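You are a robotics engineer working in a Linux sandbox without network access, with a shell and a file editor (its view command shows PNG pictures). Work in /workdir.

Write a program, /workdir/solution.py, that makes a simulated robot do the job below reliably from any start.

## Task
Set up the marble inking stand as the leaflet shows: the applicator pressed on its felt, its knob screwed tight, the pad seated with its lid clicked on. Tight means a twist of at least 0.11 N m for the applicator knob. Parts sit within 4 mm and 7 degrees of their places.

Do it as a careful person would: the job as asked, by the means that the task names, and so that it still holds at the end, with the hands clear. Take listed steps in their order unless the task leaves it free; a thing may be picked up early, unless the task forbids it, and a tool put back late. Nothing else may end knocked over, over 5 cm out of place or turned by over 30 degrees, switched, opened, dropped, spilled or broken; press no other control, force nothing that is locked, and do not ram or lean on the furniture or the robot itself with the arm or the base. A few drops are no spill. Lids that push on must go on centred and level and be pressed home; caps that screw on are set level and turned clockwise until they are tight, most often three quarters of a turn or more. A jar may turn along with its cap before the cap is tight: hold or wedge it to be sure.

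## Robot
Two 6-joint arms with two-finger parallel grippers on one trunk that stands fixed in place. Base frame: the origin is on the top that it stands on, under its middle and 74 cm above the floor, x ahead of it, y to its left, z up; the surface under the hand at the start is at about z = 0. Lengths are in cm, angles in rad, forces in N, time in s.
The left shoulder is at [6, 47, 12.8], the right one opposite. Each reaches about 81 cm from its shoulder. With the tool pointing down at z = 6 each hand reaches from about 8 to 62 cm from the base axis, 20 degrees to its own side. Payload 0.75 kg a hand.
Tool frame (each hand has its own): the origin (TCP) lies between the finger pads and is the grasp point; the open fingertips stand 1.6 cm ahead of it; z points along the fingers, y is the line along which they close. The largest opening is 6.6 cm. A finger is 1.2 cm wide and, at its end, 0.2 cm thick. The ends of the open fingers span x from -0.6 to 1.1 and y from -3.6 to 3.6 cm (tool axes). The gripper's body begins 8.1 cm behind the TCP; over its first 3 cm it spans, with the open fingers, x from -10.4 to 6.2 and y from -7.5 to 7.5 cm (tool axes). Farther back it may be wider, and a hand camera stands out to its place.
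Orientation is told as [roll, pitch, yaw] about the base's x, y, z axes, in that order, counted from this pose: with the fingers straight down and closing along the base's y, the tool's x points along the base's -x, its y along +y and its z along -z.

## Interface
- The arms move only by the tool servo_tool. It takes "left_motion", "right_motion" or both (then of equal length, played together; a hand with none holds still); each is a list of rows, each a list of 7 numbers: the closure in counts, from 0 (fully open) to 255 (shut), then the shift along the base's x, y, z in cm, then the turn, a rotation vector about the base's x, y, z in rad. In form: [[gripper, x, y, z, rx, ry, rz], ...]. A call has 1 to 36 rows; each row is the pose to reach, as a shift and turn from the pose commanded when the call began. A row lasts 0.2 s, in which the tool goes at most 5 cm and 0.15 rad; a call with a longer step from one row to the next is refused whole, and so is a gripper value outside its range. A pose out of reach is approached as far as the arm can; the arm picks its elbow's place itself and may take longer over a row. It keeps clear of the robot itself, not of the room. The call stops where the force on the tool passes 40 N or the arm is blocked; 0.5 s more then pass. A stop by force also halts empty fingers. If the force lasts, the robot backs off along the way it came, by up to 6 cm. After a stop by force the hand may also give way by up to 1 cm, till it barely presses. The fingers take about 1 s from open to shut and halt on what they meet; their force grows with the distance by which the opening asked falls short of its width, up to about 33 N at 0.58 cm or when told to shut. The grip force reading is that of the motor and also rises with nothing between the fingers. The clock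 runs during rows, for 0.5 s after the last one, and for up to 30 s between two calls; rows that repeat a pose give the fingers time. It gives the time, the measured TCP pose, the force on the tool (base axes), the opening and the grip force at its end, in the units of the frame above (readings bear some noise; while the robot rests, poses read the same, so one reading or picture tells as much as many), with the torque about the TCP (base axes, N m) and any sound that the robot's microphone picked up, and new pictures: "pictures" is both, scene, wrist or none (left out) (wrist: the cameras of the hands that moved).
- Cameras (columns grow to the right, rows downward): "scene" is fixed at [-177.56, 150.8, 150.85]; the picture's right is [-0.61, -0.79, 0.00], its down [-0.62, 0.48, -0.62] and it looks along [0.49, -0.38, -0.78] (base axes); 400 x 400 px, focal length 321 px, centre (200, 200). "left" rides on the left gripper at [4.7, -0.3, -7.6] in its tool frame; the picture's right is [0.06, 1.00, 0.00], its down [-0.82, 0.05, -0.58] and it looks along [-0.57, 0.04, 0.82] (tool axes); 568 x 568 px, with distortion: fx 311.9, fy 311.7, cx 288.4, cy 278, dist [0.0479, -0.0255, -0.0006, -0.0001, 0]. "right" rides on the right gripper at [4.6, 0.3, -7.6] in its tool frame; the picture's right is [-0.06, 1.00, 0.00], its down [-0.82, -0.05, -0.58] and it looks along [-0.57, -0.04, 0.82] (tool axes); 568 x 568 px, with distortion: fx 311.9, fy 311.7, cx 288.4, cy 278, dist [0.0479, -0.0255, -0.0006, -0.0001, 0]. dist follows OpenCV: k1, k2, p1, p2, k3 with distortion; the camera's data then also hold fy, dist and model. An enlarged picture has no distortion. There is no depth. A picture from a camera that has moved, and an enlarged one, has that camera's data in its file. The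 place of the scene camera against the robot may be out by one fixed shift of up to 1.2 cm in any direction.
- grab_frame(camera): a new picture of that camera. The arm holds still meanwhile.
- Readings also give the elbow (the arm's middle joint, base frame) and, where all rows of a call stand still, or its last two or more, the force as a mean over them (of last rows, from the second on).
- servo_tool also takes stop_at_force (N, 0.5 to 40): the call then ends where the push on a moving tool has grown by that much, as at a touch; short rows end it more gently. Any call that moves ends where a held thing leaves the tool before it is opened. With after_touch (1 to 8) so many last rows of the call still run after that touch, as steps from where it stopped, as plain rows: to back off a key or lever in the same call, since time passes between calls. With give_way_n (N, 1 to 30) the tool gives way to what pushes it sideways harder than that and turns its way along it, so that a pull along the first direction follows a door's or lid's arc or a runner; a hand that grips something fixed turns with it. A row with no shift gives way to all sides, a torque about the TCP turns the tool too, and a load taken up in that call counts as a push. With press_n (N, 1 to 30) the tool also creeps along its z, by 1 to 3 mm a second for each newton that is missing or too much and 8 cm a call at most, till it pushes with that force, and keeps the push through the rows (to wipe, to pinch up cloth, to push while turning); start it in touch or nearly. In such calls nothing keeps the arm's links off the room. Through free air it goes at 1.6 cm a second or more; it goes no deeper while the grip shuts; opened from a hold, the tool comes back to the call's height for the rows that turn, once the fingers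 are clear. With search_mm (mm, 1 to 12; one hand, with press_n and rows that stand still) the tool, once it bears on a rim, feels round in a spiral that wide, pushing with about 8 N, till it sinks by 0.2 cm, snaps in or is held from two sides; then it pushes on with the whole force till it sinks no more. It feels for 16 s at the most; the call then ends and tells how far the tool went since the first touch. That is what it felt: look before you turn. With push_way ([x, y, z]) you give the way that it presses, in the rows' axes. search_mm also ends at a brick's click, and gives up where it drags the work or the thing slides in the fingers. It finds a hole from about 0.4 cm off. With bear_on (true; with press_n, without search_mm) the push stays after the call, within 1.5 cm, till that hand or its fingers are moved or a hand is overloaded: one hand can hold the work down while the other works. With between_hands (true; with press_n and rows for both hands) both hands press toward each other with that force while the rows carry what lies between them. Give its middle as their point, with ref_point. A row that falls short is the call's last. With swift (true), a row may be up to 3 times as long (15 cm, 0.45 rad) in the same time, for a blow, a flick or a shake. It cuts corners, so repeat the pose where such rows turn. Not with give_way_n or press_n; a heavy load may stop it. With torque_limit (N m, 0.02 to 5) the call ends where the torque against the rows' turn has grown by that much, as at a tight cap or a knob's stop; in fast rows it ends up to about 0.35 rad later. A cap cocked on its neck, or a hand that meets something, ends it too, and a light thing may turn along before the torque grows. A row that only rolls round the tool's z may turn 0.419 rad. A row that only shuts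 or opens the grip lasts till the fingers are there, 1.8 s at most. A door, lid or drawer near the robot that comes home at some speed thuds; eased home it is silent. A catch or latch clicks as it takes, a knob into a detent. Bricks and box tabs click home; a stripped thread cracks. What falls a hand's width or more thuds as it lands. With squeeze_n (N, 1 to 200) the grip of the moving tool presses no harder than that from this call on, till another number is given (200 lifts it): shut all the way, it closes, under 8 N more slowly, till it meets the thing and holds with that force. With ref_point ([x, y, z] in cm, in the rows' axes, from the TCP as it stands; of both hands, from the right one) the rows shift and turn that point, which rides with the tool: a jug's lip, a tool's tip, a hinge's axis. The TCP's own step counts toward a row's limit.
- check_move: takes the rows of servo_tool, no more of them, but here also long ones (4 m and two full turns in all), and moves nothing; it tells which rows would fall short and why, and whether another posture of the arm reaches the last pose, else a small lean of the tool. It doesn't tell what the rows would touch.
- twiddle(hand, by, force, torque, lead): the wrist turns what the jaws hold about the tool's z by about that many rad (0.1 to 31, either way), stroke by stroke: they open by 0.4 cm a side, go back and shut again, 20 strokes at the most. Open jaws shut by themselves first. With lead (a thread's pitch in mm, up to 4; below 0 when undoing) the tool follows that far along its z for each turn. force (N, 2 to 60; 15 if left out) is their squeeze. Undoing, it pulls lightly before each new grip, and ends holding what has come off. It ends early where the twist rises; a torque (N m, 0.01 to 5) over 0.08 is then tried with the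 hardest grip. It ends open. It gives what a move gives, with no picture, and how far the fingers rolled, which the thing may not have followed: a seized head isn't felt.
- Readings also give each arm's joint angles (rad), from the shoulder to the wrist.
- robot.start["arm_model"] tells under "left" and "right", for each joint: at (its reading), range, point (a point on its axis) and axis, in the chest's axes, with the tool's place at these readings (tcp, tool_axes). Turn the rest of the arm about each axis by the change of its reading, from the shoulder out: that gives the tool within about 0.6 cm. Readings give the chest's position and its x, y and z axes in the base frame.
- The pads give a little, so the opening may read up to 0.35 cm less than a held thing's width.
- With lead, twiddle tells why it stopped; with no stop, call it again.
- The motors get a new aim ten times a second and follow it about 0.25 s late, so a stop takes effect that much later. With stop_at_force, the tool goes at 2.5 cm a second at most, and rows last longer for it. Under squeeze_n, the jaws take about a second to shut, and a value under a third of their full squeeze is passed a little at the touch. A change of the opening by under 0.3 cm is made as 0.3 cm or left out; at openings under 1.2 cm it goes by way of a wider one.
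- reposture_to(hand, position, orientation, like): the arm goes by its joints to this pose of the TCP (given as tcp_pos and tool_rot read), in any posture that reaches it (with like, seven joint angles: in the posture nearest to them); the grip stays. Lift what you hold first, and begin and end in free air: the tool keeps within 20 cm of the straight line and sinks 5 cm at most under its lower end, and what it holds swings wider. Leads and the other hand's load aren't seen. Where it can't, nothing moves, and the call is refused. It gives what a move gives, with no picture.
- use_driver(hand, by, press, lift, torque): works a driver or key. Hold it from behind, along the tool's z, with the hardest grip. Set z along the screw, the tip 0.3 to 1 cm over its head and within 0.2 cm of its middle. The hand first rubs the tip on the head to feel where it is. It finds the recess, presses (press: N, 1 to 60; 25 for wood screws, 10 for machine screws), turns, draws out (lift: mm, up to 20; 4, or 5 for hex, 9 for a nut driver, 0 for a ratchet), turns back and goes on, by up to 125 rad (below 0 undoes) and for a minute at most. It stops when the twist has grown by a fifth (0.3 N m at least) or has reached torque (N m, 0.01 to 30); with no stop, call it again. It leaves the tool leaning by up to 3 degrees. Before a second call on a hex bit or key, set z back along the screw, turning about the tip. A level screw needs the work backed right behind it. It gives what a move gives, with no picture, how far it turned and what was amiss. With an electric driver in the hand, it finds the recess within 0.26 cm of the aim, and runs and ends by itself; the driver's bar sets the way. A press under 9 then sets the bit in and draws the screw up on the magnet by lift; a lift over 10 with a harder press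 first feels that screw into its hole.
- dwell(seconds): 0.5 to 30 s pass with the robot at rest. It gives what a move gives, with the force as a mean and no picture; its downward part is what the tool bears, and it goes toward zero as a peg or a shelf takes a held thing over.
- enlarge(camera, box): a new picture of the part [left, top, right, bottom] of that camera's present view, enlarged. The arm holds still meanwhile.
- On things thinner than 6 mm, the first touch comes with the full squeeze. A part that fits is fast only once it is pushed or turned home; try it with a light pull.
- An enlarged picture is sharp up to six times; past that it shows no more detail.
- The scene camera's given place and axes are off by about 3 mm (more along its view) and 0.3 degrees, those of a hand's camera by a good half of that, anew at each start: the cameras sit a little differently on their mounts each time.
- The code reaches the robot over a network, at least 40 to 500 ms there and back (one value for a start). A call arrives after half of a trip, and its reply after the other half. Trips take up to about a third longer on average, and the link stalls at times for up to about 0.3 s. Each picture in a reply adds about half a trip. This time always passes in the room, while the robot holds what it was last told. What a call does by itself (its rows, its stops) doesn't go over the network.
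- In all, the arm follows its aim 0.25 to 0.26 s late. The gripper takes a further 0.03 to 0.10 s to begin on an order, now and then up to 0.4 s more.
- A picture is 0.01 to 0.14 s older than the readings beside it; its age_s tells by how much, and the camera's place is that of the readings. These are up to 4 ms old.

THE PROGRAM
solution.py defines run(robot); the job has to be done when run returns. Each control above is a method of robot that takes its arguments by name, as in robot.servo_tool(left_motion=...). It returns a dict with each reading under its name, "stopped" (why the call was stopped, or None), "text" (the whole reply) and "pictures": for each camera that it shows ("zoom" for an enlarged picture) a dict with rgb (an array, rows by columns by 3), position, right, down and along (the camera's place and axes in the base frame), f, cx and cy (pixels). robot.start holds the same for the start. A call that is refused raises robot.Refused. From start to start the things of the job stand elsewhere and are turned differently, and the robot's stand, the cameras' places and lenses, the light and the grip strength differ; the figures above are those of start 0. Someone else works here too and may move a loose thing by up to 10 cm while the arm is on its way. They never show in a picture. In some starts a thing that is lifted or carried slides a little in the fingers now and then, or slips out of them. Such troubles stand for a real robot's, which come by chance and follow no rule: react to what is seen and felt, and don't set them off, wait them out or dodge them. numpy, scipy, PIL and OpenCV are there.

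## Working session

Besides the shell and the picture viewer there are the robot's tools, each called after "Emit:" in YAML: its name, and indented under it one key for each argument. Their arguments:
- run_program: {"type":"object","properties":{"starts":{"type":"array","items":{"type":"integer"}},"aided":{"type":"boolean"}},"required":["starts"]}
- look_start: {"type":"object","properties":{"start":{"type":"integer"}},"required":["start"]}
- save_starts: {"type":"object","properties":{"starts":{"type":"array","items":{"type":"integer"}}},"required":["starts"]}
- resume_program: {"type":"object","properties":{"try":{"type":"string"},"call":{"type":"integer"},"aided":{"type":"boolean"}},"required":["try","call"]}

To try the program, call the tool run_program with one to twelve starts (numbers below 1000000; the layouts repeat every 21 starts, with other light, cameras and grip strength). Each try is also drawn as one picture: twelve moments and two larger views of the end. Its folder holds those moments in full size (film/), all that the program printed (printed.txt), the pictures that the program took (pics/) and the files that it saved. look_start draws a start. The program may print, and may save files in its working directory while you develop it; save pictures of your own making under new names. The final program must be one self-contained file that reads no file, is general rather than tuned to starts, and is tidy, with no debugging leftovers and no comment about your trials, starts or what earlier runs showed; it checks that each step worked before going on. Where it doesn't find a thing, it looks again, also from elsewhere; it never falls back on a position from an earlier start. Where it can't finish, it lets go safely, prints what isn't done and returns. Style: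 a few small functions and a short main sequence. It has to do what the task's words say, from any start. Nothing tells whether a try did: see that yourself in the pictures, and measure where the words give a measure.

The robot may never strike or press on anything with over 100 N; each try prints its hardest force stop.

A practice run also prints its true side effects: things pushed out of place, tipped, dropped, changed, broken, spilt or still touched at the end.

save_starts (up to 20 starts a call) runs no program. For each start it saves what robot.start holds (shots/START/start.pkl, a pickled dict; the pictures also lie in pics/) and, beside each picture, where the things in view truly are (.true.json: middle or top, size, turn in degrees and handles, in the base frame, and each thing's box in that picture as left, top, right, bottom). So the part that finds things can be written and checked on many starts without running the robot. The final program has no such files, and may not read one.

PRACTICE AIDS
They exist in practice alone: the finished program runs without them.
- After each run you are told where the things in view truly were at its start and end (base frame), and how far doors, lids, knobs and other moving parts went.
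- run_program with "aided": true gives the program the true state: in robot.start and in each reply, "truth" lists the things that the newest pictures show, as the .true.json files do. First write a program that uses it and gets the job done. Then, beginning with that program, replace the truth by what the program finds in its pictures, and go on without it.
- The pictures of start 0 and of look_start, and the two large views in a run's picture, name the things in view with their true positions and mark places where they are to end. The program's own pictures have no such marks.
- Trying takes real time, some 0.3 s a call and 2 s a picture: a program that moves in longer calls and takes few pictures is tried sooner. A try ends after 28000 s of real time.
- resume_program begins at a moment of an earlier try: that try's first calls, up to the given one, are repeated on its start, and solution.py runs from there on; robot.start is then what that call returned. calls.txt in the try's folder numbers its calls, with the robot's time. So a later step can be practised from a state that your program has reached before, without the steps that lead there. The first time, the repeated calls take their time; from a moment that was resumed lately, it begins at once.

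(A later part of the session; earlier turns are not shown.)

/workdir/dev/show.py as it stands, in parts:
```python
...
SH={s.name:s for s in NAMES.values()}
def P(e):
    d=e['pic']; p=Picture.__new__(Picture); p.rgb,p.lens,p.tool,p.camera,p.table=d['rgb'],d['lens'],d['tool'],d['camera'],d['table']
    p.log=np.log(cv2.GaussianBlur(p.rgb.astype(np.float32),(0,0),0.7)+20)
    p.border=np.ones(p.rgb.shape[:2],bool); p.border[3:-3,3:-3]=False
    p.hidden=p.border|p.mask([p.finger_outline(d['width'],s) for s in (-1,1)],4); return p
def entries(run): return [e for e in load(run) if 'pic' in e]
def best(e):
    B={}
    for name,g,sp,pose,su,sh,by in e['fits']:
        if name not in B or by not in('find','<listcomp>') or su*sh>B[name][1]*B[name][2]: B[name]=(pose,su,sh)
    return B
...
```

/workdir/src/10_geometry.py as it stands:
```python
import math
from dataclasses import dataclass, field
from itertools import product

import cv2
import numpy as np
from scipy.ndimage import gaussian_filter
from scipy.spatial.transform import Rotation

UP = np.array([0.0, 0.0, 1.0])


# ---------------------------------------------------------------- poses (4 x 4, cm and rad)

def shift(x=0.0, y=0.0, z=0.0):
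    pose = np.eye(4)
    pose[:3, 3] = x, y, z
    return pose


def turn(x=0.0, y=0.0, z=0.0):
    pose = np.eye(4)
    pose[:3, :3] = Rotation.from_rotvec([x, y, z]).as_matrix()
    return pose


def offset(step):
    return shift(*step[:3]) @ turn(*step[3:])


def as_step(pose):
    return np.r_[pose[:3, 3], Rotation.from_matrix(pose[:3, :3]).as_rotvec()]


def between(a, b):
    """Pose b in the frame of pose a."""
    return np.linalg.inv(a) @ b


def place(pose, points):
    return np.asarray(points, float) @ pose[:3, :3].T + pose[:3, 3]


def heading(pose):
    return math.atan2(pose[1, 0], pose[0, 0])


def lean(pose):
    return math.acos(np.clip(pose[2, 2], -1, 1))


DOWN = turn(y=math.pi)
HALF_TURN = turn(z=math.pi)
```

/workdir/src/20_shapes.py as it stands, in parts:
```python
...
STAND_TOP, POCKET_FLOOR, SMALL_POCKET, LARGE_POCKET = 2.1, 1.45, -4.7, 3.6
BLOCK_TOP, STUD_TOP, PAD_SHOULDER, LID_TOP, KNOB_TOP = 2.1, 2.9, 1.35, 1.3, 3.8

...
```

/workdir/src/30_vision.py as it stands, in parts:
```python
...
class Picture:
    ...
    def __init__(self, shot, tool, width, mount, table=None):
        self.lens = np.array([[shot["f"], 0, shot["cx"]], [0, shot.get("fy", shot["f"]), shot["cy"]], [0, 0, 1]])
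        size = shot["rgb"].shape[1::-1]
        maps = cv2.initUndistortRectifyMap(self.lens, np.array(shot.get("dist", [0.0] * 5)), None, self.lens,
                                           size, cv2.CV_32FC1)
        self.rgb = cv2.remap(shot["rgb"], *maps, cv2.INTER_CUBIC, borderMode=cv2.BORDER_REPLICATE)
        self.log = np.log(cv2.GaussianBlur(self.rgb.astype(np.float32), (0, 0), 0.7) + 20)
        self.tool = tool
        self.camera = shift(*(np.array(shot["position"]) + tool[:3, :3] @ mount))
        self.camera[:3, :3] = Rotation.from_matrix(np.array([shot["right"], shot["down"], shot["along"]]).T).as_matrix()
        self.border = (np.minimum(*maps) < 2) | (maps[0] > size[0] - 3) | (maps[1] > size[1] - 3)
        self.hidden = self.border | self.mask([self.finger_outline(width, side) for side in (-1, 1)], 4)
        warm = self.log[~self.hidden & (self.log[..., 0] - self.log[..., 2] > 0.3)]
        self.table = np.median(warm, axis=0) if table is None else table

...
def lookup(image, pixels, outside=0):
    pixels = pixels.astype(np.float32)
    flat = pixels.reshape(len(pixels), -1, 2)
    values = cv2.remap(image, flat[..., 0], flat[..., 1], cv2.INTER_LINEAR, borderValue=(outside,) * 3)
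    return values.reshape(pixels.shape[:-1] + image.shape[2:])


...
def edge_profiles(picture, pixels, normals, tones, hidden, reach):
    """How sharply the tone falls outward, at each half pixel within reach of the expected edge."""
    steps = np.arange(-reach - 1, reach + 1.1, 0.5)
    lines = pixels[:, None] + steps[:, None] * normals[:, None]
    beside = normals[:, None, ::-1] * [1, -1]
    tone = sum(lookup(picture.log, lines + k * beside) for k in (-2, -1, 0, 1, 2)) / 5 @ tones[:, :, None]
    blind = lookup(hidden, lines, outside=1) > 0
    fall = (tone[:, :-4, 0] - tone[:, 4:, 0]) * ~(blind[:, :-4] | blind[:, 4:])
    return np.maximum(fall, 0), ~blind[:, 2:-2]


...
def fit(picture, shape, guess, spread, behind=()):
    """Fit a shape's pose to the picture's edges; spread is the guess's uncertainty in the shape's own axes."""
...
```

View /workdir/start0/pics/000_scene.png

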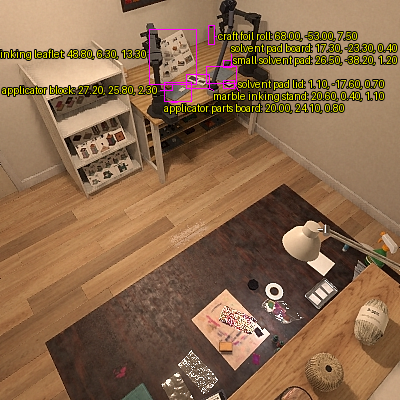

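```bash
cd /workdir; python3 dev/show.py 015_start3; python3 dev/show.py 012_start3; python3 dev/show.py 014_start5; cat runs/014_start5/out.txt | head -70
```

```text
[(2, ''), (3, ''), (5, ''), (8, ''), (9, ''), (11, ''), (14, 'st'), (16, 'fe'), (19, 'fe'), (21, 'fe'), (23, 'fe'), (26, 'fe'), (30, 'fe'), (32, 'st'), (34, 'fe'), (36, 'st'), (38, 'fe'), (40, 'st'), (46, 'stfe'), (48, 'st'), (50, 'bl'), (53, 'bl'), (55, 'bl'), (57, 'bl'), (60, 'bl'), (64, 'bl'), (66, 'st'), (68, 'bl'), (70, 'st'), (78, 'stbl'), (80, 'st'), (82, 'kn'), (85, 'kn'), (89, 'st'), (91, 'kn'), (93, 'kn'), (96, 'kn'), (98, 'kn'), (100, 'kn'), (103, 'kn'), (107, 'kn'), (109, 'st'), (111, 'st'), (113, ''), (121, 'kn'), (124, 'kn'), (126, 'kn'), (128, 'kn'), (131, 'kn'), (134, 'kn'), (136, 'st'), (138, 'kn'), (140, 'st'), (142, 'kn'), (144, 'st'), (146, 'kn'), (148, 'st'), (150, 'kn'), (152, 'st'), (154, 'kn'), (156, 'st'), (158, '')]
[(2, ''), (3, ''), (5, ''), (8, ''), (9, ''), (11, ''), (16, 'st'), (18, 'st'), (21, 'fe'), (24, 'fe'), (26, 'fe'), (30, 'fe'), (33, 'fest'), (35, 'fest'), (37, 'fest'), (39, 'fest'), (43, ''), (47, 'st'), (49, 'st'), (52, 'bl'), (55, 'bl'), (57, 'bl'), (61, 'bl'), (65, 'blst'), (67, 'blst'), (69, 'blst'), (71, 'blst'), (73, 'blst'), (78, ''), (82, 'st'), (85, 'st'), (87, 'pa'), (90, 'pa'), (92, 'pa'), (96, 'pa'), (99, 'past'), (101, 'past'), (103, 'past'), (105, 'past'), (107, 'past'), (109, 'past'), (111, 'past'), (115, ''), (119, 'st'), (121, 'st'), (123, 'li'), (126, 'li'), (128, 'li'), (132, 'li'), (135, 'list'), (137, 'list'), (139, 'list'), (141, 'list'), (146, ''), (149, 'st'), (151, 'st')]
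[(2, ''), (3, ''), (5, ''), (8, ''), (9, ''), (11, ''), (14, 'st'), (17, 'pa'), (20, 'pa'), (22, 'pa'), (24, 'pa'), (27, 'pa'), (31, 'pa'), (33, 'st'), (35, 'pa'), (37, 'st'), (39, 'st'), (41, 'st'), (43, 'st'), (45, 'st'), (47, 'st'), (49, 'st'), (51, 'st'), (53, 'st'), (55, 'st'), (57, 'st'), (59, 'st'), (61, 'st'), (63, 'st'), (65, 'st'), (67, 'st'), (69, 'st'), (71, 'st'), (73, 'st'), (75, 'st'), (77, 'st'), (80, 'st'), (82, 'st'), (85, 'pa'), (89, 'pa'), (91, 'st'), (93, 'pa'), (95, 'st'), (97, 'pa'), (99, 'st'), (102, 'st'), (104, 'st'), (107, 'pa'), (111, 'pa'), (113, 'st'), (115, 'pa'), (117, 'st'), (120, 'st'), (122, 'st'), (125, 'pa'), (129, 'pa'), (131, 'st'), (133, 'pa'), (135, 'st'), (138, 'st'), (140, 'st'), (143, 'pa'), (147, 'pa'), (149, 'st'), (151, 'pa'), (153, 'st')]
stand [21.75 -3.07 -0.03  0.08  0.08  2.77] 0.86 0.93
pad far [  5.6  -16.02   0.19  -0.02  -0.17  -1.07] 0.93 1.0 lean 9 room 2.7
pad 7 [ 0.06 -0.24 -7.17  0.   -0.04 -0.01] 0.95 1.0 room 6.0
pad 3.5 [-0.06 -0.47 -3.97 -0.05 -0.04 -0.01] 0.89 1.0 room 6.2
pad 0 [-0.22 -0.02  0.18  0.   -0.   -0.  ] 0.86 1.0 room 6.0
  in hand [ 0.02  0.18  0.01  0.   -0.   -0.01] 0.83 0.8
held [ 0.24 -0.01 -0.16 -0.   -0.    0.  ] 5.12 24.9
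  in hand [ 0.01  0.   -0.01  0.    0.   -0.  ] 0.83 0.81
hover 1.5 [ 0.88 -6.32 -1.1 ] [-1.51 -1.15 -0.05] stand 0.88 0.42 [([18.7, -1.1, 5.7], -22.0, 1)]
  in hand [-0.01  0.   -0.05 -0.    0.    0.  ] 0.82 0.8
hover 0 [ 0.73 -0.45  1.21] [-0.78  0.44 -0.09] stand 0.86 0.48 [([18.9, -0.6, 4.4], -22.0, 1)]
3 0.6 seen [ 1.22 -0.3  15.43] [-0.84  0.37  0.11] read [ 1.07 -0.28 15.32] 0.87 [([18.9, -0.7, 4.3], -22.0, 1)]
3 0.6 seen [ 1.06  0.39 16.45] [-1.02  0.46 -0.14] read [ 0.93  0.13 16.54] 0.86 [([18.9, -0.6, 4.4], -22.0, 1)]
3 0.6 seen [ 1.1   0.18 16.64] [-0.93  0.37  0.12] read [ 0.91 -0.1  16.73] 0.86 [([18.9, -0.6, 4.5], -22.0, 1)]
3 0.6 seen [ 1.24  0.43 15.85] [-0.87  0.34  0.1 ] read [ 1.15  0.05 15.74] 0.87 [([18.9, -0.6, 4.4], -22.0, 1)]
   +0.5 down seen [ 0.95 -0.12 11.14] [-1.03  0.43 -0.01] read [ 0.91 -0.14 10.82] 0.89 [([18.9, -0.6, 3.9], -22.0, 1)]
5 0.6 seen [ 0.86 -1.09 15.86] [-1.    0.48  0.02] read [ 0.87 -1.28 15.88] 0.86 [([18.9, -0.7, 4.4], -22.0, 1)]
5 0.6 seen [ 0.85 -0.37 15.79] [-1.08  0.37 -0.02] read [ 0.83 -0.57 15.7 ] 0.89 [([18.9, -0.6, 4.4], -22.0, 1)]
5 0.6 seen [ 0.94 -0.11 15.07] [-0.92  0.37  0.01] read [ 0.98 -0.34 15.02] 0.86 [([18.9, -0.6, 4.3], -22.0, 1)]
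5 0.6 seen [ 0.94 -0.37 16.22] [-0.97  0.41  0.01] read [ 0.98 -0.48 16.12] 0.89 [([18.9, -0.6, 4.4], -22.0, 1)]
   +0.5 down seen [ 0.37 -0.11 10.76] [-0.97  0.4   0.03] read [ 0.38 -0.13 10.6 ] 0.83 [([18.8, -0.6, 3.9], -22.0, 1)]
5 1.2 seen [ 0.05  0.3  15.93] [-0.91  0.31  0.18] read [ 0.08  0.04 15.5 ] 0.88 [([18.8, -0.6, 4.3], -22.0, 1)]
5 1.2 seen [ 0.51 -0.22 16.46] [-1.    0.41  0.1 ] read [ 0.45 -0.5  16.  ] 0.88 [([18.8, -0.6, 4.4], -22.0, 1)]
5 1.2 seen [ 0.57  0.58 16.97] [-0.82  0.46  0.  ] read [ 0.33  0.56 16.94] 0.91 [([18.8, -0.5, 4.5], -22.0, 1)]
5 1.2 seen [ 0.79  0.29 15.74] [-0.93  0.4   0.12] read [ 0.75  0.19 15.53] 0.85 [([18.9, -0.6, 4.3], -22.0, 1)]
   +0.5 down seen [ 0.6   0.61 12.38] [-0.88  0.35 -0.  ] read [ 0.72  0.53 12.04] 0.88 [([18.9, -0.6, 4.0], -22.0, 1)]
5 0.3 seen [ 0.61 -0.24 15.35] [-0.84  0.32  0.03] read [ 0.51 -0.49 15.2 ] 0.86 [([18.8, -0.6, 4.3], -22.0, 1)]
5 0.3 seen [ 0.61 -0.4  16.23] [-0.98  0.37 -0.06] read [ 0.63 -0.62 16.09] 0.91 [([18.8, -0.6, 4.4], -22.0, 1)]
5 0.3 seen [ 0.54 -0.55 16.22] [-0.94  0.33 -0.02] read [ 0.61 -0.84 15.98] 0.88 [([18.8, -0.6, 4.4], -22.0, 1)]
5 0.3 seen [ 0.6   0.67 16.73] [-0.88  0.41 -0.06] read [ 0.58  0.54 16.74] 0.91 [([18.9, -0.5, 4.5], -22.0, 1)]
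   +0.5 down seen [ 0.19 -0.11 10.48] [-1.07  0.37  0.05] read [ 0.51 -0.2  10.4 ] 0.87 [([18.8, -0.6, 3.8], -22.0, 1)]
landed (0.2, 0) seen [ 2.76 -0.04  4.87] [-0.98  0.4  -0.  ] read [3.16 0.18 5.  ] 0.9 [([19.1, -0.7, 3.3], -22.0, 1)]
['t: 162.1', 'the right tool went since the first touch: [-0.11, -0.3, -0.1]'] [3.5, 15.2, 7.5]
searched seen [ 3.04 -1.56  4.18] [ 0.42  1.02 -0.67] read [ 3.1  -2.36  3.83] 0.87 [([18.9, -1.0, 3.2], -22.0, 2)]
  in hand [-0.08 -0.03  0.04  0.01 -0.04  0.01] 0.75 0.8
  in hand [ 0.1   0.01  0.01 -0.   -0.    0.  ] 0.83 0.81
hover 1.5 [ 0.74  8.95 -0.07] [-0.28 -0.14 -3.39] stand 0.91 0.46 [([18.9, -0.6, 5.7], -23.0, 1)]
  in hand [ 0.02 -0.   -0.02  0.    0.    0.  ] 0.83 0.81
hover 0 [-0.28 -1.09 -0.57] [-0.36  0.3   0.17] stand 0.89 0.49 [([18.5, -1.5, 4.2], -19.0, 1)]
  in hand [ 0.    0.04  0.01 -0.   -0.   -0.  ] 0.83 0.8
hover 0 [ 0.99 -0.93  0.39] [-0.32 -0.02 -0.01] stand 0.91 0.49 [([18.6, -1.6, 4.2], -19.0, 1)]
landed (0, 0.2) seen [0.43 1.45 5.08] [-0.35 -0.03  0.09] read [0.73 1.52 5.43] 0.9 [([18.6, -1.4, 3.3], -19.0, 1)]
['t: 203.7', 'the right tool went since the first touch: [-0.07, -0.31, -0.04]'] [-1.6, -10.4, 10.3]
searched seen [0.69 1.52 4.59] [ 0.48  0.38 -0.78] read [ 0.99 -1.22  5.01] 0.93 [([18.6, -1.7, 3.2], -19.0, 2)]
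  in hand [-0.03 -0.04 -0.01  0.    0.   -0.  ] 0.83 0.81
  in hand [ 0.02 -0.01  0.   -0.   -0.    0.  ] 0.83 0.81
hover 1.5 [-1.23  3.1   0.45] [-0.19 -0.07 -0.77] stand 0.91 0.47 [([18.5, -1.4, 5.8], -19.0, 1)]
  in hand [-0. -0. -0.  0.  0. -0.] 0.83 0.81
hover 0 [ 0.39 -0.18 -0.48] [-0.03  0.28  0.17] stand 0.9 0.49 [([18.5, -1.8, 4.2], -18.0, 2)]
landed (-0.2, -0.2) seen [-1.4  -2.67  5.45] [ 0.12  0.28 -0.  ] read [-0.88 -2.16  5.22] 0.92 [([18.3, -1.9, 3.3], -18.0, 2)]
['t: 240.9', 'the right tool went since the first touch: [0.16, 0.03, -0.12]'] [-5.5, -9.6, 9.9]
searched seen [ 0.04 -1.01  4.23] [-0.4   0.45 -0.77] read [ 0.28 -1.34  4.11] 0.91 [([18.4, -1.9, 3.2], -19.0, 1)]
  in hand [ 0.03  0.    0.02 -0.   -0.    0.  ] 0.83 0.79
  in hand [-0.03  0.01 -0.03  0.    0.    0.  ] 0.83 0.81
hover 1.5 [0.95 1.16 0.74] [ 0.06 -0.14 -0.  ] stand 0.91 0.46 [([18.6, -1.7, 5.8], -18.0, 1)]
  in hand [ 0.01  0.    0.04  0.   -0.   -0.  ] 0.83 0.8
hover 0 [-0.32 -0.24 -1.04] [-0.02  0.11 -0.24] stand 0.91 0.49 [([18.4, -1.8, 4.1], -18.0, 1)]
landed (0, 0) seen [-0.12 -1.3   4.62] [-0.01  0.09 -0.2 ] read [ 0.19 -0.92  4.76] 0.91 [([18.4, -1.9, 3.2], -18.0, 1)]
['t: 278.1', 'the right tool went since the first touch: [-0.23, -0.73, 0.11]'] [0.7, 5.1, 12.1]
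searched seen [ 0.25 -8.95  5.72] [ 1.15  0.31 -0.88] read [-0.01 -7.82  5.53] 0.9 [([18.2, -2.6, 3.3], -19.0, 2)]
  in hand [-0.01 -0.01 -0.07 -0.01 -0.01  0.01] 0.75 0.78
  in hand [ 0.02  0.01  0.02  0.    0.01 -0.  ] 0.82 0.79
hover 1.5 [ 0.85 -0.63 -1.51] [-0.14  0.13  0.34] stand 0.89 0.47 [([18.5, -1.8, 5.6], -18.0, 1)]
  in hand [ 0.01  0.02  0.03  0.    0.   -0.  ] 0.82 0.79
hover 0 [ 0.15 -0.05  1.14] [0.07 0.   0.32] stand 0.92 0.49 [([18.4, -1.8, 4.3], -18.0, 1)]
```

```bash
cd /workdir; python3 dev/show.py 012_start3 49 71 82 96 109 121 132 139 151 size=430
```

```text
(no output)
```

View /tmp/m.png

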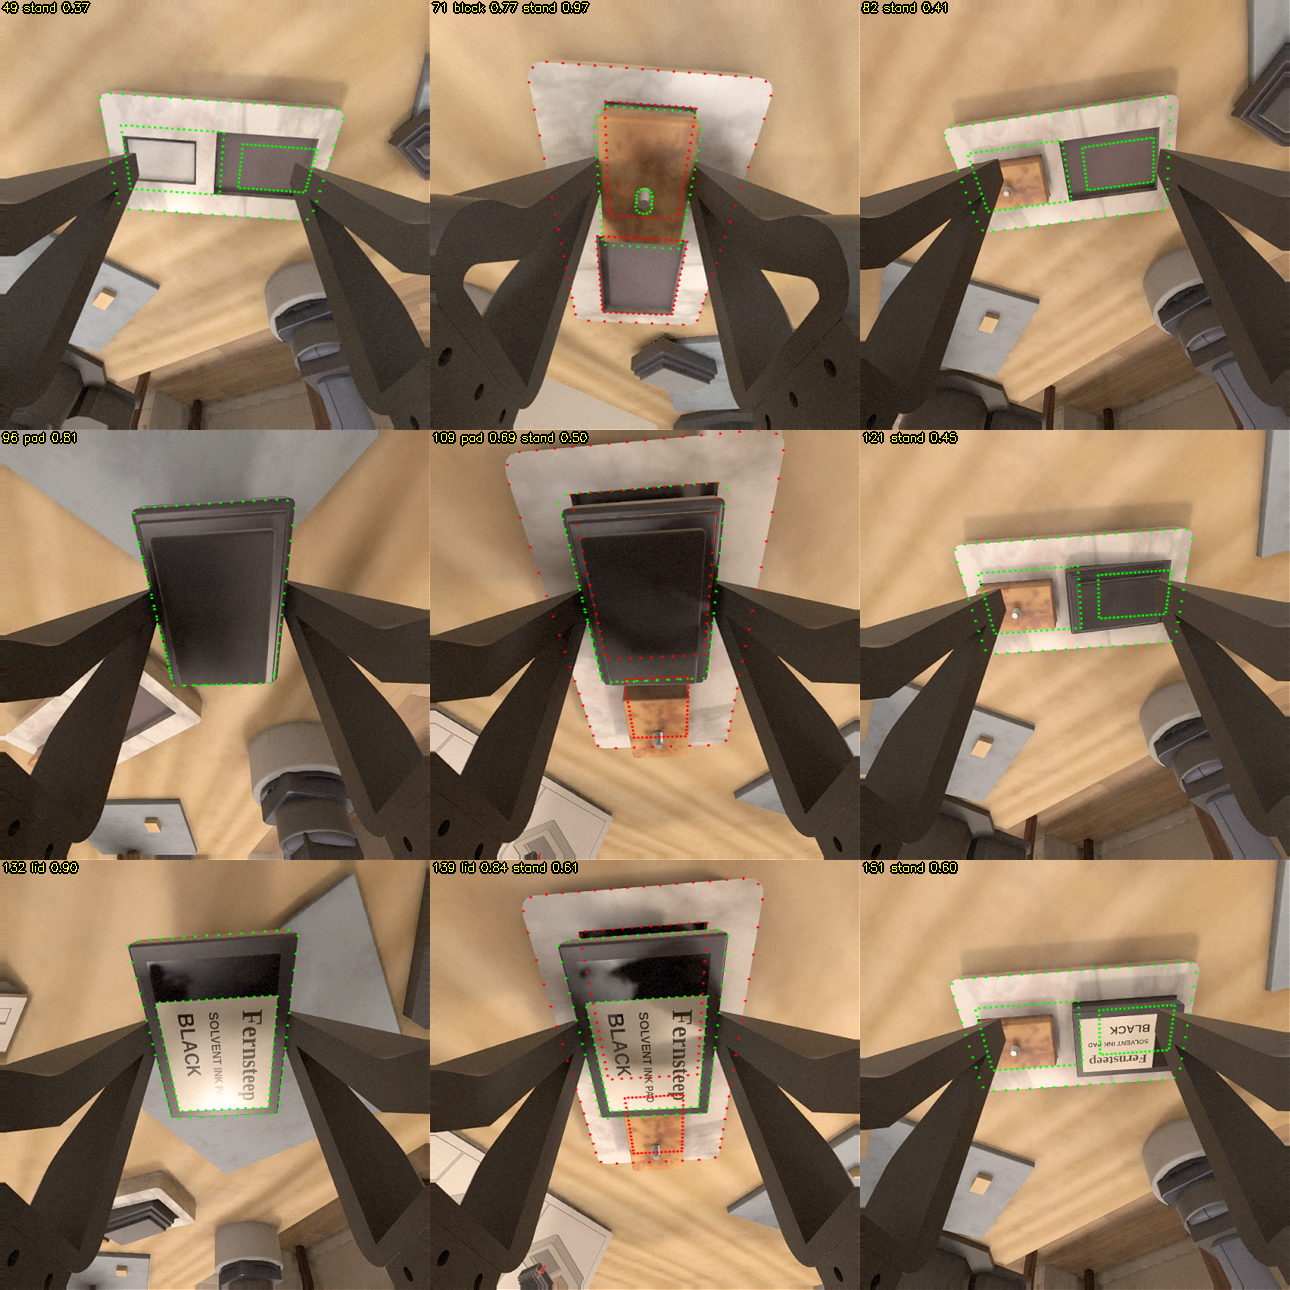

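```bash
cd /workdir; cat /tmp/x3.py; for r in 016 017 018 019; do echo == $r; cat runs/${r}_start3/out.txt | cut -c1-220 | head -60; done; cat runs/018_start3/solution.py 2>/dev/null | tail -90 | head -55; ls runs/018_start3
```

```text
def rep(hand,tag,look=True):
    ms=[hand.reading['left_moment'][2]]
    for k in range(2): hand.follow([hand.aim]); ms.append(hand.reading['left_moment'][2])
    r=hand.reading
    if look: hand.look()
    say(tag,'q7',r['left_joint angles'][6],'aim',round(joints_for(1,hand.aim)[5],3),'Mz',ms,r.get('heard'),*([t[0][1] for t in (truth(hand,KNOB),truth(hand,BLOCK),truth(hand,STAND))] if look else ()))
def run(robot):
    hand=Hand(robot,LEFT); hand.closure=64
    hand.grip(0); rep(hand,'start')
    for k in range(4):
        hand.follow([hand.aim@turn(z=-0.07*i) for i in (1,2,3)]); rep(hand,'back')
    for k in range(26):
        hand.follow([hand.aim@turn(z=0.02*i) for i in (1,2,3)]); rep(hand,'on',k%2)
    hand.grip(5); rep(hand,'open')
== 016
None
down z [22.81, 2.11, 7.28] q7 -1.047 F [-0.1, 0.5, 6.9] M [0.16, 0.19, 0.01] w 2.61 None None [([23.1, 2.4, 6.3], 88.0, 1)] [([23.1, 2.3, 3.2], 51.0, 1)] [([20.2, -1.3, 1.1], -129.0, 0)]
0 z [22.85, 2.07, 7.23] q7 -1.646 F [-0.2, 1.4, 4.7] M [-0.01, -0.01, 0.01] w 2.61 None None [([23.1, 2.4, 6.3], 54.0, 1)] [([23.1, 2.3, 3.2], 50.0, 1)] [([20.2, -1.3, 1.1], -129.0, 0)]
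1 z [22.83, 2.02, 7.21] q7 -2.248 F [-0.3, 2.4, 4.4] M [0.0, 0.0, 0.01] w 2.61 None None [([23.0, 2.4, 6.3], 19.0, 0)] [([23.1, 2.4, 3.2], 50.0, 0)] [([20.2, -1.3, 1.1], -129.0, 0)]
2 z [22.79, 2.02, 7.2] q7 -2.854 F [0.7, 0.2, 4.8] M [0.07, 0.01, 0.0] w 2.61 None None [([23.0, 2.4, 6.2], -15.0, 0)] [([23.0, 2.4, 3.2], 50.0, 0)] [([20.2, -1.3, 1.1], -129.0, 0)]
3 z [22.77, 2.03, 7.2] q7 -3.056 F [-1.2, 4.3, 3.7] M [-0.25, 0.09, 0.03] w 2.61 None None [([23.0, 2.4, 6.3], -27.0, 1)] [([23.0, 2.4, 3.2], 51.0, 0)] [([20.2, -1.3, 1.1], -129.0, 0)]
4 z [22.75, 2.03, 7.2] q7 -3.056 F [0.3, 1.1, 5.6] M [0.01, 0.21, 0.07] w 2.61 None None [([23.0, 2.4, 6.3], -27.0, 1)] [([23.0, 2.4, 3.2], 51.0, 1)] [([20.2, -1.3, 1.1], -129.0, 0)]
5 z [22.76, 2.02, 7.19] q7 -3.058 F [0.1, 0.0, 7.2] M [-0.01, 0.24, 0.05] w 2.61 None None [([23.0, 2.4, 6.2], -27.0, 1)] [([23.0, 2.4, 3.2], 51.0, 0)] [([20.2, -1.3, 1.1], -129.0, 0)]
['t: 440.2', 'fingers rolled: 2.793', 'strokes: 2', 'stopped: the grip shut on nothing']
tw z [23.9, 1.86, 9.86] q7 0.55 F [1.0, 1.8, 1.2] M [-0.11, 0.05, 0.02] w 0.0 None the grip shut on nothing [([23.0, 2.4, 6.2], 173.0, 0)] [([23.0, 2.4, 3.2], 51.0, 0)] [([20.2, -1.3, 1.1], -129.0, 0)]
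['t: 443.4', 'fingers rolled: 0.0', 'strokes: 0', 'stopped: the jaws are shut, and hold nothing']
tw z [23.46, 1.57, 9.81] q7 0.553 F [0.5, 0.9, -0.6] M [-0.11, -0.05, -0.05] w 0.0 None the jaws are shut, and hold nothing [([23.0, 2.4, 6.2], 173.0, 0)] [([23.0, 2.4, 3.2], 51.0, 0)] [([20.2, -1.3, 1.1], -129.0, 0)]
['t: 446.6', 'fingers rolled: 0.0', 'strokes: 0', 'stopped: the jaws are shut, and hold nothing']
tw z [23.45, 1.57, 9.81] q7 0.553 F [-0.6, 1.2, -0.4] M [-0.1, -0.04, 0.0] w 0.0 None the jaws are shut, and hold nothing [([23.0, 2.4, 6.2], 173.0, 0)] [([23.0, 2.4, 3.2], 51.0, 0)] [([20.2, -1.3, 1.1], -129.0, 0)]
== 017
down z [22.81, 2.11, 7.26] q7 -1.047 F [0.6, -0.2, 7.4] M [0.18, 0.22, 0.02] w 2.61 None None [([23.1, 2.4, 6.3], 88.0, 1)] [([23.1, 2.3, 3.2], 51.0, 1)] [([20.2, -1.3, 1.1], -129.0, 0)]
0 z [22.83, 2.09, 7.18] q7 -2.604 F [-1.2, 3.9, 4.2] M [-0.27, -0.03, 0.04] w 2.61 None None [([23.0, 2.4, 6.3], -1.0, 0)] [([23.1, 2.5, 3.2], 52.0, 0)] [([20.2, -1.3, 1.1], -129.0, 0)]
1 z [22.73, 2.15, 6.53] q7 -2.602 F [-0.5, 2.2, 0.1] M [-0.2, -0.14, 0.04] w 2.31 None None [([23.0, 2.6, 6.3], 177.0, 1)] [([23.0, 2.6, 3.3], 52.0, 1)] [([20.1, -1.2, 1.1], -128.0, 0)]
2 z [22.73, 2.19, 6.45] q7 -2.604 F [-0.1, 1.8, -0.6] M [-0.18, -0.13, 0.03] w 2.34 None None [([23.0, 2.5, 6.2], -5.0, 1)] [([23.0, 2.6, 3.3], 52.0, 1)] [([20.1, -1.2, 1.1], -128.0, 0)]
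3 z [22.64, 2.1, 6.49] q7 -2.609 F [-2.1, 3.0, -0.1] M [-0.3, -0.13, 0.02] w 2.34 None None [([22.9, 2.5, 6.3], 172.0, 3)] [([23.0, 2.6, 3.4], 52.0, 3)] [([20.1, -1.2, 1.1], -128.0, 0)]
4 z [22.67, 2.14, 6.49] q7 -2.601 F [-0.7, 2.8, 0.8] M [-0.31, -0.06, -0.02] w 2.37 None None [([22.9, 2.5, 6.2], -10.0, 2)] [([23.0, 2.6, 3.4], 52.0, 2)] [([20.1, -1.2, 1.1], -128.0, 0)]
5 z [22.74, 2.11, 6.35] q7 -2.608 F [-0.4, 1.4, 0.3] M [-0.2, -0.18, -0.01] w 2.34 None None [([22.9, 2.5, 6.1], 168.0, 2)] [([23.0, 2.6, 3.3], 52.0, 2)] [([20.1, -1.2, 1.1], -128.0, 0)]
6 z [22.71, 2.08, 6.32] q7 -2.602 F [-1.6, 2.2, -0.3] M [-0.27, -0.06, 0.03] w 2.37 None None [([22.9, 2.5, 6.1], -15.0, 2)] [([23.0, 2.6, 3.3], 52.0, 2)] [([20.1, -1.2, 1.1], -128.0, 0)]
7 z [22.7, 2.12, 6.41] q7 -2.601 F [-0.8, 2.0, -0.5] M [-0.33, -0.07, 0.06] w 2.4 None None [([23.0, 2.5, 6.1], 163.0, 2)] [([23.0, 2.6, 3.3], 52.0, 2)] [([20.1, -1.2, 1.1], -128.0, 0)]
8 z [22.71, 2.08, 6.28] q7 -2.597 F [-1.1, 1.9, -0.6] M [-0.32, -0.04, 0.04] w 2.4 None None [([23.0, 2.5, 6.0], -20.0, 3)] [([23.0, 2.6, 3.3], 52.0, 2)] [([20.1, -1.2, 1.1], -128.0, 0)]
9 z [22.66, 2.12, 6.15] q7 -2.602 F [-1.0, 0.9, 0.9] M [-0.18, -0.18, 0.01] w 2.37 None None [([22.9, 2.5, 5.9], 157.0, 2)] [([23.0, 2.6, 3.3], 52.0, 2)] [([20.1, -1.2, 1.1], -128.0, 0)]
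10 z [22.69, 2.12, 6.17] q7 -2.604 F [0.8, -1.0, 0.2] M [-0.07, -0.06, 0.02] w 2.37 None None [([23.0, 2.5, 5.9], -27.0, 3)] [([23.0, 2.6, 3.3], 52.0, 2)] [([20.1, -1.2, 1.1], -128.0, 0)]
11 z [22.67, 2.1, 6.15] q7 -2.606 F [-1.4, 3.1, 0.0] M [-0.28, -0.02, 0.01] w 2.4 None None [([23.0, 2.4, 5.8], 150.0, 2)] [([23.0, 2.5, 3.3], 51.0, 2)] [([20.1, -1.2, 1.1], -128.0, 0)]
more z [22.71, 2.35, 5.97] q7 0.569 F [0.0, 2.2, 0.3] M [0.12, 0.01, 0.02] w 2.37 None None [([23.1, 2.6, 5.7], 148.0, 1)] [([23.0, 2.6, 3.2], 51.0, 1)] [([20.1, -1.2, 1.1], -128.0, 0)]
more z [22.72, 2.33, 5.96] q7 0.531 F [0.3, 0.6, 0.8] M [0.12, -0.01, 0.08] w 2.37 None None [([23.1, 2.6, 5.7], 146.0, 1)] [([23.1, 2.6, 3.2], 50.0, 1)] [([20.1, -1.2, 1.1], -128.0, 0)]
more z [22.73, 2.33, 5.96] q7 0.49 F [0.1, -0.5, 1.0] M [0.15, 0.0, 0.02] w 2.37 None None [([23.1, 2.6, 5.7], 144.0, 1)] [([23.1, 2.6, 3.2], 50.0, 1)] [([20.1, -1.2, 1.1], -128.0, 0)]
more z [22.73, 2.32, 5.96] q7 0.449 F [0.6, -1.1, 0.4] M [0.11, -0.02, 0.01] w 2.37 None None [([23.1, 2.6, 5.7], 142.0, 1)] [([23.1, 2.5, 3.2], 50.0, 1)] [([20.1, -1.2, 1.1], -128.0, 0)]
more z [22.74, 2.32, 5.96] q7 0.41 F [-0.2, -0.6, 0.9] M [0.04, -0.03, 0.04] w 2.37 None None [([23.1, 2.6, 5.7], 140.0, 1)] [([23.1, 2.5, 3.2], 50.0, 1)] [([20.1, -1.2, 1.1], -128.0, 0)]
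more z [22.75, 2.31, 5.96] q7 0.368 F [0.8, -0.7, 1.3] M [0.12, -0.02, 0.02] w 2.37 None None [([23.1, 2.6, 5.7], 137.0, 1)] [([23.1, 2.5, 3.2], 50.0, 1)] [([20.1, -1.2, 1.1], -128.0, 0)]
open z [22.74, 2.31, 5.95] q7 0.367 F [-0.3, 0.1, 0.4] M [0.04, -0.02, -0.01] w 4.95 None None [([23.0, 2.5, 5.7], 137.0, 0)] [([23.0, 2.5, 3.2], 50.0, 0)] [([20.1, -1.2, 1.1], -128.0, 0)]
== 018
start z [22.77, 2.2, 7.03] q7 0.368 aim -0.367 F [-0.4, -1.5, 4.3] M [0.14, 0.06, 0.03] w 2.67 None None [([23.1, 2.5, 5.7], 138.0, 0)] [([23.1, 2.5, 3.2], 50.0, 0)] [([20.1, -1.2, 1.1], -128.0, 0)]
(0, 0) z [22.77, 2.19, 7.02] q7 -0.021 aim 0.023 F [-0.3, 1.5, 3.1] M [0.13, -0.16, 0.01] w 2.67 None None
(0, 1) z [22.77, 2.19, 7.02] q7 -0.4 aim 0.413 F [-1.7, 3.8, 1.8] M [-0.08, -0.18, 0.17] w 2.67 None None
more z [22.77, 2.19, 7.02] q7 -0.4 aim 0.413 F [-1.7, 3.8, 1.8] M [-0.08, -0.18, 0.17] w 2.67 None None [([23.1, 2.5, 5.7], 94.0, 1)] [([23.1, 2.5, 3.2], 50.0, 1)] [([20.1, -1.2, 1.1], -128.0, 0)]
more z [22.79, 2.18, 7.02] q7 -0.483 aim 0.493 F [-0.3, 0.5, 3.3] M [0.1, -0.1, 0.25] w 2.67 None None [([23.1, 2.5, 5.7], 90.0, 1)] [([23.1, 2.5, 3.2], 50.0, 1)] [([20.1, -1.2, 1.1], -128.0, 0)]
more z [22.79, 2.16, 7.01] q7 -0.567 aim 0.573 F [-0.8, 2.2, 2.2] M [-0.09, -0.18, 0.18] w 2.67 None None [([23.1, 2.5, 5.7], 86.0, 1)] [([23.1, 2.5, 3.2], 50.0, 1)] [([20.1, -1.2, 1.1], -128.0, 0)]
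more z [22.79, 2.22, 7.01] q7 -0.634 aim 0.653 F [-2.4, 2.8, 2.5] M [-0.11, -0.17, 0.27] w 2.67 None None [([23.1, 2.5, 5.7], 85.0, 0)] [([23.1, 2.5, 3.2], 49.0, 0)] [([20.1, -1.2, 1.1], -128.0, 0)]
open z [22.8, 2.19, 6.96] q7 -0.742 aim 0.733 F [1.0, -0.4, 1.6] M [0.16, 0.1, 0.01] w 4.95 None None [([23.1, 2.5, 5.7], 86.0, 0)] [([23.1, 2.5, 3.2], 50.0, 0)] [([20.1, -1.2, 1.1], -128.0, 0)]
== 019
start q7 -0.749 aim 0.741 Mz [0.02, 0.01, 0.04] None 86.0 50.0 -128.0
back q7 -0.569 aim 0.531 Mz [-0.18, -0.17, -0.23] None 95.0 54.0 -128.0
back q7 -0.337 aim 0.321 Mz [-0.11, -0.13, -0.08] None 108.0 54.0 -128.0
back q7 -0.126 aim 0.111 Mz [-0.05, -0.05, -0.02] None 120.0 52.0 -128.0
back q7 0.091 aim -0.099 Mz [0.0, -0.03, -0.03] None 133.0 54.0 -128.0
on q7 0.04 aim -0.039 Mz [0.09, 0.02, -0.01] None
on q7 -0.016 aim 0.021 Mz [0.05, 0.05, 0.04] None 126.0 51.0 -128.0
on q7 -0.077 aim 0.081 Mz [0.02, 0.01, 0.0] None
on q7 -0.136 aim 0.141 Mz [0.05, 0.05, 0.08] None 120.0 51.0 -128.0
on q7 -0.195 aim 0.201 Mz [0.02, 0.08, 0.04] None
on q7 -0.258 aim 0.261 Mz [0.07, 0.04, 0.06] None 113.0 51.0 -128.0
on q7 -0.318 aim 0.321 Mz [0.06, 0.05, 0.06] None
on q7 -0.377 aim 0.381 Mz [0.12, 0.08, 0.1] None 106.0 50.0 -128.0
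on q7 -0.426 aim 0.441 Mz [0.12, 0.13, 0.07] None
on q7 -0.485 aim 0.501 Mz [0.19, 0.15, 0.11] None 100.0 50.0 -128.0
on q7 -0.548 aim 0.561 Mz [0.23, 0.19, 0.2] None
on q7 -0.604 aim 0.621 Mz [0.23, 0.22, 0.23] None 93.0 49.0 -128.0
on q7 -0.661 aim 0.681 Mz [0.23, 0.27, 0.26] None
on q7 -0.717 aim 0.741 Mz [0.19, 0.23, 0.22] None 87.0 49.0 -128.0
on q7 -0.775 aim 0.801 Mz [0.29, 0.23, 0.24] None
on q7 -0.838 aim 0.861 Mz [0.26, 0.23, 0.27] None 85.0 49.0 -128.0
on q7 -0.904 aim 0.921 Mz [0.22, 0.21, 0.24] None
on q7 -0.956 aim 0.981 Mz [0.25, 0.27, 0.27] None 85.0 49.0 -128.0
on q7 -1.016 aim 1.041 Mz [0.31, 0.29, 0.25] None
on q7 -1.079 aim 1.101 Mz [0.26, 0.21, 0.25] None 85.0 49.0 -129.0
on q7 -1.138 aim 1.161 Mz [0.3, 0.29, 0.28] None
on q7 -1.194 aim 1.221 Mz [0.3, 0.27, 0.28] None 85.0 49.0 -129.0
on q7 -1.258 aim 1.281 Mz [0.29, 0.33, 0.29] None
on q7 -1.316 aim 1.341 Mz [0.32, 0.32, 0.3] None 85.0 49.0 -129.0
on q7 -1.398 aim 1.401 Mz [0.09, 0.05, 0.06] None
on q7 -1.454 aim 1.461 Mz [0.14, 0.13, 0.13] None 85.0 49.0 -129.0
open q7 -1.471 aim 1.461 Mz [0.0, 0.01, 0.01] None 85.0 49.0 -129.0
    grasp = max((top_grasp(spin) for spin in np.arange(4) * math.pi / 2), key=lambda grasp: comfort(hand, pose @ grasp))
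    held = take(bench, hand, KNOB, pose, grasp)
    goal = bench.seated[BLOCK] @ shift(z=BLOCK_TOP)
    goal = max((goal @ spin for spin in spins[::6]), key=lambda goal: comfort(hand, stand @ goal @ np.linalg.inv(held)))
    aim, held = line_up(bench, hand, KNOB, held, goal, STUD_TOP - BLOCK_TOP + 0.4, 0.04)
    up = bench.stand[hand][:3, 2]
    say("down", hand.swoop(shift(*-0.7 * up) @ aim, 3.7 * up), hand.reading[hand.name + "_wrist_force"], hand.reading.get("heard"))
    hand.look()
    say(truth(hand, KNOB), truth(hand, BLOCK))


LIFT_TEST = False


def truth(hand, shape):
    return [(t["centre"], t["yaw"], t["tilt"]) for t in hand.robot.last_truth if shape.name == t["name"].split()[-1]]


def run(robot):
    bench = Bench(robot)
    survey(bench)
    put_flat(bench, FELT, SMALL_POCKET, POCKET_FLOOR, 0.95, 0, 0)
    put_flat(bench, BLOCK, SMALL_POCKET, POCKET_FLOOR + 0.3, 0.7, 0.75, 18)
    for _ in range(3):
        try:
            fit_knob(bench)
            break
        except Trouble as trouble:
            say("TROUBLE", trouble)


def rep(hand,tag,look=True):
    r=hand.reading
    if look: hand.look()
    say(tag,'z',r['left_tcp_pos'],'q7',r['left_joint angles'][6],'aim',round(joints_for(1,hand.aim)[5],3),'F',r['left_wrist_force'],'M',r['left_moment'],'w',hand.width,r.get('heard'),r['stopped'],*((truth(hand,KNOB),truth(hand,BLOCK),truth(hand,STAND)) if look else ()))
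def roll(hand,to,step,**kw):
    d=to-joints_for(hand.side,hand.aim)[5]; n=math.ceil(abs(d)/step)
    return hand.follow([hand.aim@turn(z=d*j/n) for j in range(1,n+1)],**kw)
def run(robot):
    hand=Hand(robot,LEFT); hand.closure=64
    hand.swoop(shift(z=0.65)@hand.aim,3*UP); hand.grip(0); rep(hand,'start')
    done=False
    for k in range(8):
        for j in range(8):
            hand.follow([hand.aim@turn(z=0.13*i) for i in (1,2,3)]); rep(hand,(k,j),j==7)
            if hand.reading['left_moment'][2]>0.12: done=True; break
        if done: break
        hand.grip(4.2); roll(hand,-0.6,0.4); hand.move(shift(z=-0.05)@hand.aim); hand.grip(0)
    for k in range(4):
        rep(hand,'more')
        if abs(hand.reading['left_moment'][2])>0.3: break
        hand.follow([hand.aim@turn(z=0.08)]*3); 
    hand.grip(5); rep(hand,'open')


calls.txt
film
film.png
log.pkl
out.txt
pics
printed.txt
solution.py
```

```bash
cd /workdir; cp -r src /tmp/src_old
python3 - <<'E'
import re
p='/workdir/src/30_vision.py'; s=open(p).read()
s=s.replace("""        self.log = np.log(cv2.GaussianBlur(self.rgb.astype(np.float32), (0, 0), 0.7) + 20)
""","""        self.smooth = cv2.GaussianBlur(self.rgb.astype(np.float32), (0, 0), 0.7) + 20
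        self.log = np.log(self.smooth)
""")
s=s.replace("""    tone = sum(lookup(picture.log, lines + k * beside) for k in (-2, -1, 0, 1, 2)) / 5 @ tones[:, :, None]
    blind = lookup(hidden, lines, outside=1) > 0
    fall = (tone[:, :-4, 0] - tone[:, 4:, 0]) * ~(blind[:, :-4] | blind[:, 4:])
    return np.maximum(fall, 0), ~blind[:, 2:-2]
""","""    level = sum(lookup(picture.smooth, lines + k * beside, outside=20) for k in (-2, -1, 0, 1, 2))
    fall = (level[:, :-4] - level[:, 4:]) / maximum_filter1d(level, 17, axis=1)[:, 2:-2] @ tones[:, :, None]
    blind = lookup(hidden, lines, outside=1) > 0
    return np.maximum(fall[..., 0], 0) * ~(blind[:, :-4] | blind[:, 4:]), ~blind[:, 2:-2]
""")
open(p,'w').write(s)
p='/workdir/src/10_geometry.py'; s=open(p).read()
s=s.replace("import gaussian_filter","import gaussian_filter, maximum_filter1d"); open(p,'w').write(s)
p='/workdir/src/20_shapes.py'; s=open(p).read()
s=s.replace("= 2.1, 2.9, 1.35","= 2.0, 2.95, 1.35"); open(p,'w').write(s)
p='/workdir/dev/show.py'; s=open(p).read()
s=s.replace("p.log=np.log(cv2.GaussianBlur(p.rgb.astype(np.float32),(0,0),0.7)+20)","p.smooth=cv2.GaussianBlur(p.rgb.astype(np.float32),(0,0),0.7)+20; p.log=np.log(p.smooth)"); open(p,'w').write(s)
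E
cat > /tmp/k.py <<'E'
import sys; sys.path.insert(0,'/workdir/dev')
from show import *
for run in sys.argv[1:]:
  for e in entries(run):
    p=P(e); B=best(e); line=''
    for name,(pose,su,sh) in B.items():
        if su<0.5: continue
        shp=SH[name]; behind=[(SH[k],v[0]) for k,v in B.items() if k!=name and name=='stand' and k!='felt']
        if name=='stand' and len(B)==1 and sh<0.7: continue
        f=fit(p,shp,pose,np.array([1,1,1,.2,.2,.15])*0.2,behind)
        line+=f" | {name} {su:.2f}>{f.support:.2f} d={as_step(between(pose,f.pose))*[10,10,10,57,57,57]} pos={f.pose[:3,3]}"
    if line: print(e['n'],line)
E
python3 /tmp/k.py 012_start3 | cut -c1-250
```

```text
21  | felt 1.00>1.00 d=[-0.16  0.01 -0.83  0.18  0.22 -0.  ] pos=[13.46 20.72  1.46]
24  | felt 1.00>1.00 d=[-0.17 -0.02 -0.47  0.04  0.21 -0.01] pos=[13.52 20.89  1.52]
26  | felt 1.00>1.00 d=[-0.12 -0.01 -0.21 -0.07  0.04  0.02] pos=[13.5  20.97  1.54]
30  | felt 0.76>0.76 d=[-0.08 -0.01 -0.16 -0.07 -0.08 -0.01] pos=[13.57 21.18  6.97]
33  | felt 0.68>0.68 d=[-0.11 -0.01 -0.15 -0.09 -0.11  0.05] pos=[22.79  1.85  4.49] | stand 0.98>0.70 d=[ 0.   -0.03  0.02  0.01 -0.08 -0.02] pos=[19.76 -1.66  0.07]
35  | felt 0.67>0.67 d=[-0.2  -0.04 -0.22 -0.33  0.41  0.07] pos=[22.98  2.08  2.63] | stand 0.98>0.85 d=[ 0.05 -0.04 -0.06  0.08 -0.09  0.01] pos=[19.74 -1.58  0.07]
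37  | felt 0.72>0.72 d=[-0.12 -0.01 -0.16  0.19 -0.1   0.01] pos=[22.84  2.06  2.56] | stand 0.98>0.85 d=[ 0.02 -0.04 -0.04  0.07 -0.09  0.01] pos=[19.74 -1.6   0.06]
39  | felt 0.72>0.72 d=[-0.13  0.01 -0.12  0.15 -0.03  0.01] pos=[22.75  2.03  2.51] | stand 0.98>0.87 d=[ 0.02 -0.01 -0.02 -0.02 -0.08 -0.03] pos=[19.74 -1.59  0.08]
52  | block 0.91>0.91 d=[-1.02  0.84 -2.84 -0.18  0.45  0.59] pos=[27.85 21.52  0.74]
55  | block 0.73>0.74 d=[-0.19  0.13 -1.4   0.25 -0.7   0.05] pos=[28.05 21.81  0.8 ]
57  | block 0.80>0.74 d=[-0.4  -0.09 -2.07 -0.1  -0.12 -0.13] pos=[27.91 21.91  0.69]
61  | block 0.86>0.87 d=[-0.3   0.02 -1.61  0.23  0.29 -0.  ] pos=[27.47 22.19  5.78]
65  | block 0.78>0.84 d=[-0.48 -0.33 -1.87 -0.66  0.4  -0.25] pos=[23.07  1.85  4.24] | stand 0.96>0.98 d=[ 0.06 -0.07 -0.06  0.05 -0.12 -0.05] pos=[19.91 -1.78  0.06]
67  | block 0.74>0.82 d=[-0.3  -0.22 -1.61 -0.54  0.11  0.03] pos=[23.05  1.75  2.33] | stand 0.98>0.98 d=[ 0.03 -0.03 -0.01  0.01 -0.08 -0.02] pos=[19.9  -1.73  0.09]
69  | block 0.86>0.85 d=[-0.24 -0.14 -1.47 -0.41 -0.49  0.1 ] pos=[22.99  1.8   2.21] | stand 0.97>0.97 d=[ 0.06 -0.04  0.04 -0.07 -0.03 -0.02] pos=[19.87 -1.73  0.09]
71  | block 0.77>0.86 d=[-0.18 -0.15 -1.36 -0.31 -0.95  0.04] pos=[22.97  1.86  2.37] | stand 0.97>0.97 d=[ 0.06 -0.05  0.03 -0.05 -0.03 -0.03] pos=[19.9  -1.74  0.07]
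73  | block 0.85>0.85 d=[-0.21  0.03 -1.45  0.11 -0.65  0.03] pos=[22.96  1.76  1.74] | stand 0.97>0.97 d=[ 0.05 -0.03  0.02 -0.04 -0.04 -0.03] pos=[19.89 -1.71  0.05]
87  | pad 0.86>0.85 d=[-0.08 -0.06  0.19 -0.08 -0.07 -0.04] pos=[ 12.8  -17.55   0.54]
90  | pad 0.98>0.91 d=[ 0.12 -0.13  0.48 -0.98 -0.72 -0.  ] pos=[ 12.66 -17.53   0.77]
92  | pad 0.81>0.82 d=[-0.03 -0.03  0.14 -0.01 -0.02 -0.07] pos=[ 12.51 -17.49   0.67]
96  | pad 0.81>0.79 d=[-0.08 -0.01  0.2   0.    0.12 -0.03] pos=[ 12.66 -17.99   5.78]
99  | pad 0.84>0.81 d=[-0.14 -0.02  0.23 -0.05  0.06 -0.08] pos=[18.33 -4.27  4.79] | stand 0.68>0.67 d=[-0.01 -0.02 -0.2  -0.03  0.01 -0.  ] pos=[20.35 -1.15  0.15]
101  | pad 0.91>0.91 d=[-0.08 -0.01  0.17 -0.08 -0.12 -0.03] pos=[18.16 -4.25  2.69] | stand 0.54>0.52 d=[-0.03 -0.01 -0.12 -0.09 -0.02  0.01] pos=[20.3  -1.15  0.14]
103  | pad 0.90>0.83 d=[-0.08 -0.04  0.09 -0.02  0.18 -0.11] pos=[17.84 -4.    2.54] | stand 0.59>0.57 d=[-0.03 -0.01 -0.12 -0.01 -0.02  0.01] pos=[20.3  -1.14  0.14]
105  | pad 0.93>0.92 d=[-0.1   0.02  0.17  0.1  -0.07 -0.02] pos=[17.94 -4.03  2.58] | stand 0.54>0.53 d=[-0.03 -0.   -0.11 -0.06 -0.02  0.01] pos=[20.31 -1.11  0.13]
107  | pad 0.71>0.73 d=[-0.08 -0.04  0.27 -0.39 -0.16 -0.01] pos=[18.07 -4.14  2.52] | stand 0.56>0.56 d=[-0.03  0.   -0.1  -0.01 -0.01 -0.  ] pos=[20.32 -1.15  0.13]
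109  | pad 0.69>0.69 d=[-0.07 -0.    0.23 -0.08 -0.16  0.01] pos=[18.08 -4.16  2.56] | stand 0.50>0.51 d=[-0.03 -0.   -0.11 -0.03 -0.01  0.  ] pos=[20.32 -1.18  0.12]
111  | pad 0.76>0.77 d=[-0.    0.01  0.16  0.05 -0.18 -0.03] pos=[18.1  -4.09  1.98]
123  | lid 0.93>0.87 d=[ 0.2   0.07 -0.44  0.32  0.23  0.08] pos=[ 23.25 -32.18   0.72]
126  | lid 0.87>0.87 d=[ 0.11 -0.01 -0.18 -0.02  0.27  0.02] pos=[ 23.05 -31.94   0.71]
128  | lid 0.86>0.85 d=[ 0.06  0.01 -0.05  0.06  0.16 -0.01] pos=[ 22.92 -31.85   0.7 ]
132  | lid 0.90>0.88 d=[ 0.05 -0.01 -0.01  0.03  0.22  0.01] pos=[ 22.64 -32.18   6.19]
135  | lid 0.86>0.90 d=[ 0.01  0.1  -0.02  0.9   0.22  0.07] pos=[18.49 -4.35  6.4 ] | stand 0.68>0.67 d=[-0.03 -0.02 -0.26  0.05  0.08 -0.02] pos=[20.41 -1.16  0.12]
137  | lid 0.83>0.84 d=[ 0.02  0.04 -0.08  0.38  0.28  0.04] pos=[18.12 -4.02  4.03] | stand 0.64>0.64 d=[-0.01 -0.01 -0.19 -0.    0.05 -0.  ] pos=[20.33 -1.15  0.14]
139  | lid 0.84>0.87 d=[ 0.04  0.09 -0.04  0.84  0.15  0.07] pos=[18.1  -4.01  4.18] | stand 0.61>0.61 d=[-0.   -0.01 -0.19  0.05  0.05 -0.  ] pos=[20.34 -1.17  0.11]
141  | lid 0.78>0.81 d=[ 0.03  0.05 -0.1   0.47  0.22  0.04] pos=[18.05 -4.08  2.99] | stand 0.53>0.54 d=[-0.04 -0.01 -0.12  0.02 -0.03  0.01] pos=[20.3  -1.17  0.13]
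149  | stand 0.52>0.55 d=[ 0.25  0.64 -1.16  0.79 -0.81 -0.12] pos=[20.66 -1.25 -0.03]
151  | stand 0.60>0.56 d=[-0.16 -0.06  0.02 -0.35  0.02 -0.01] pos=[20.65 -1.23 -0.05]
```

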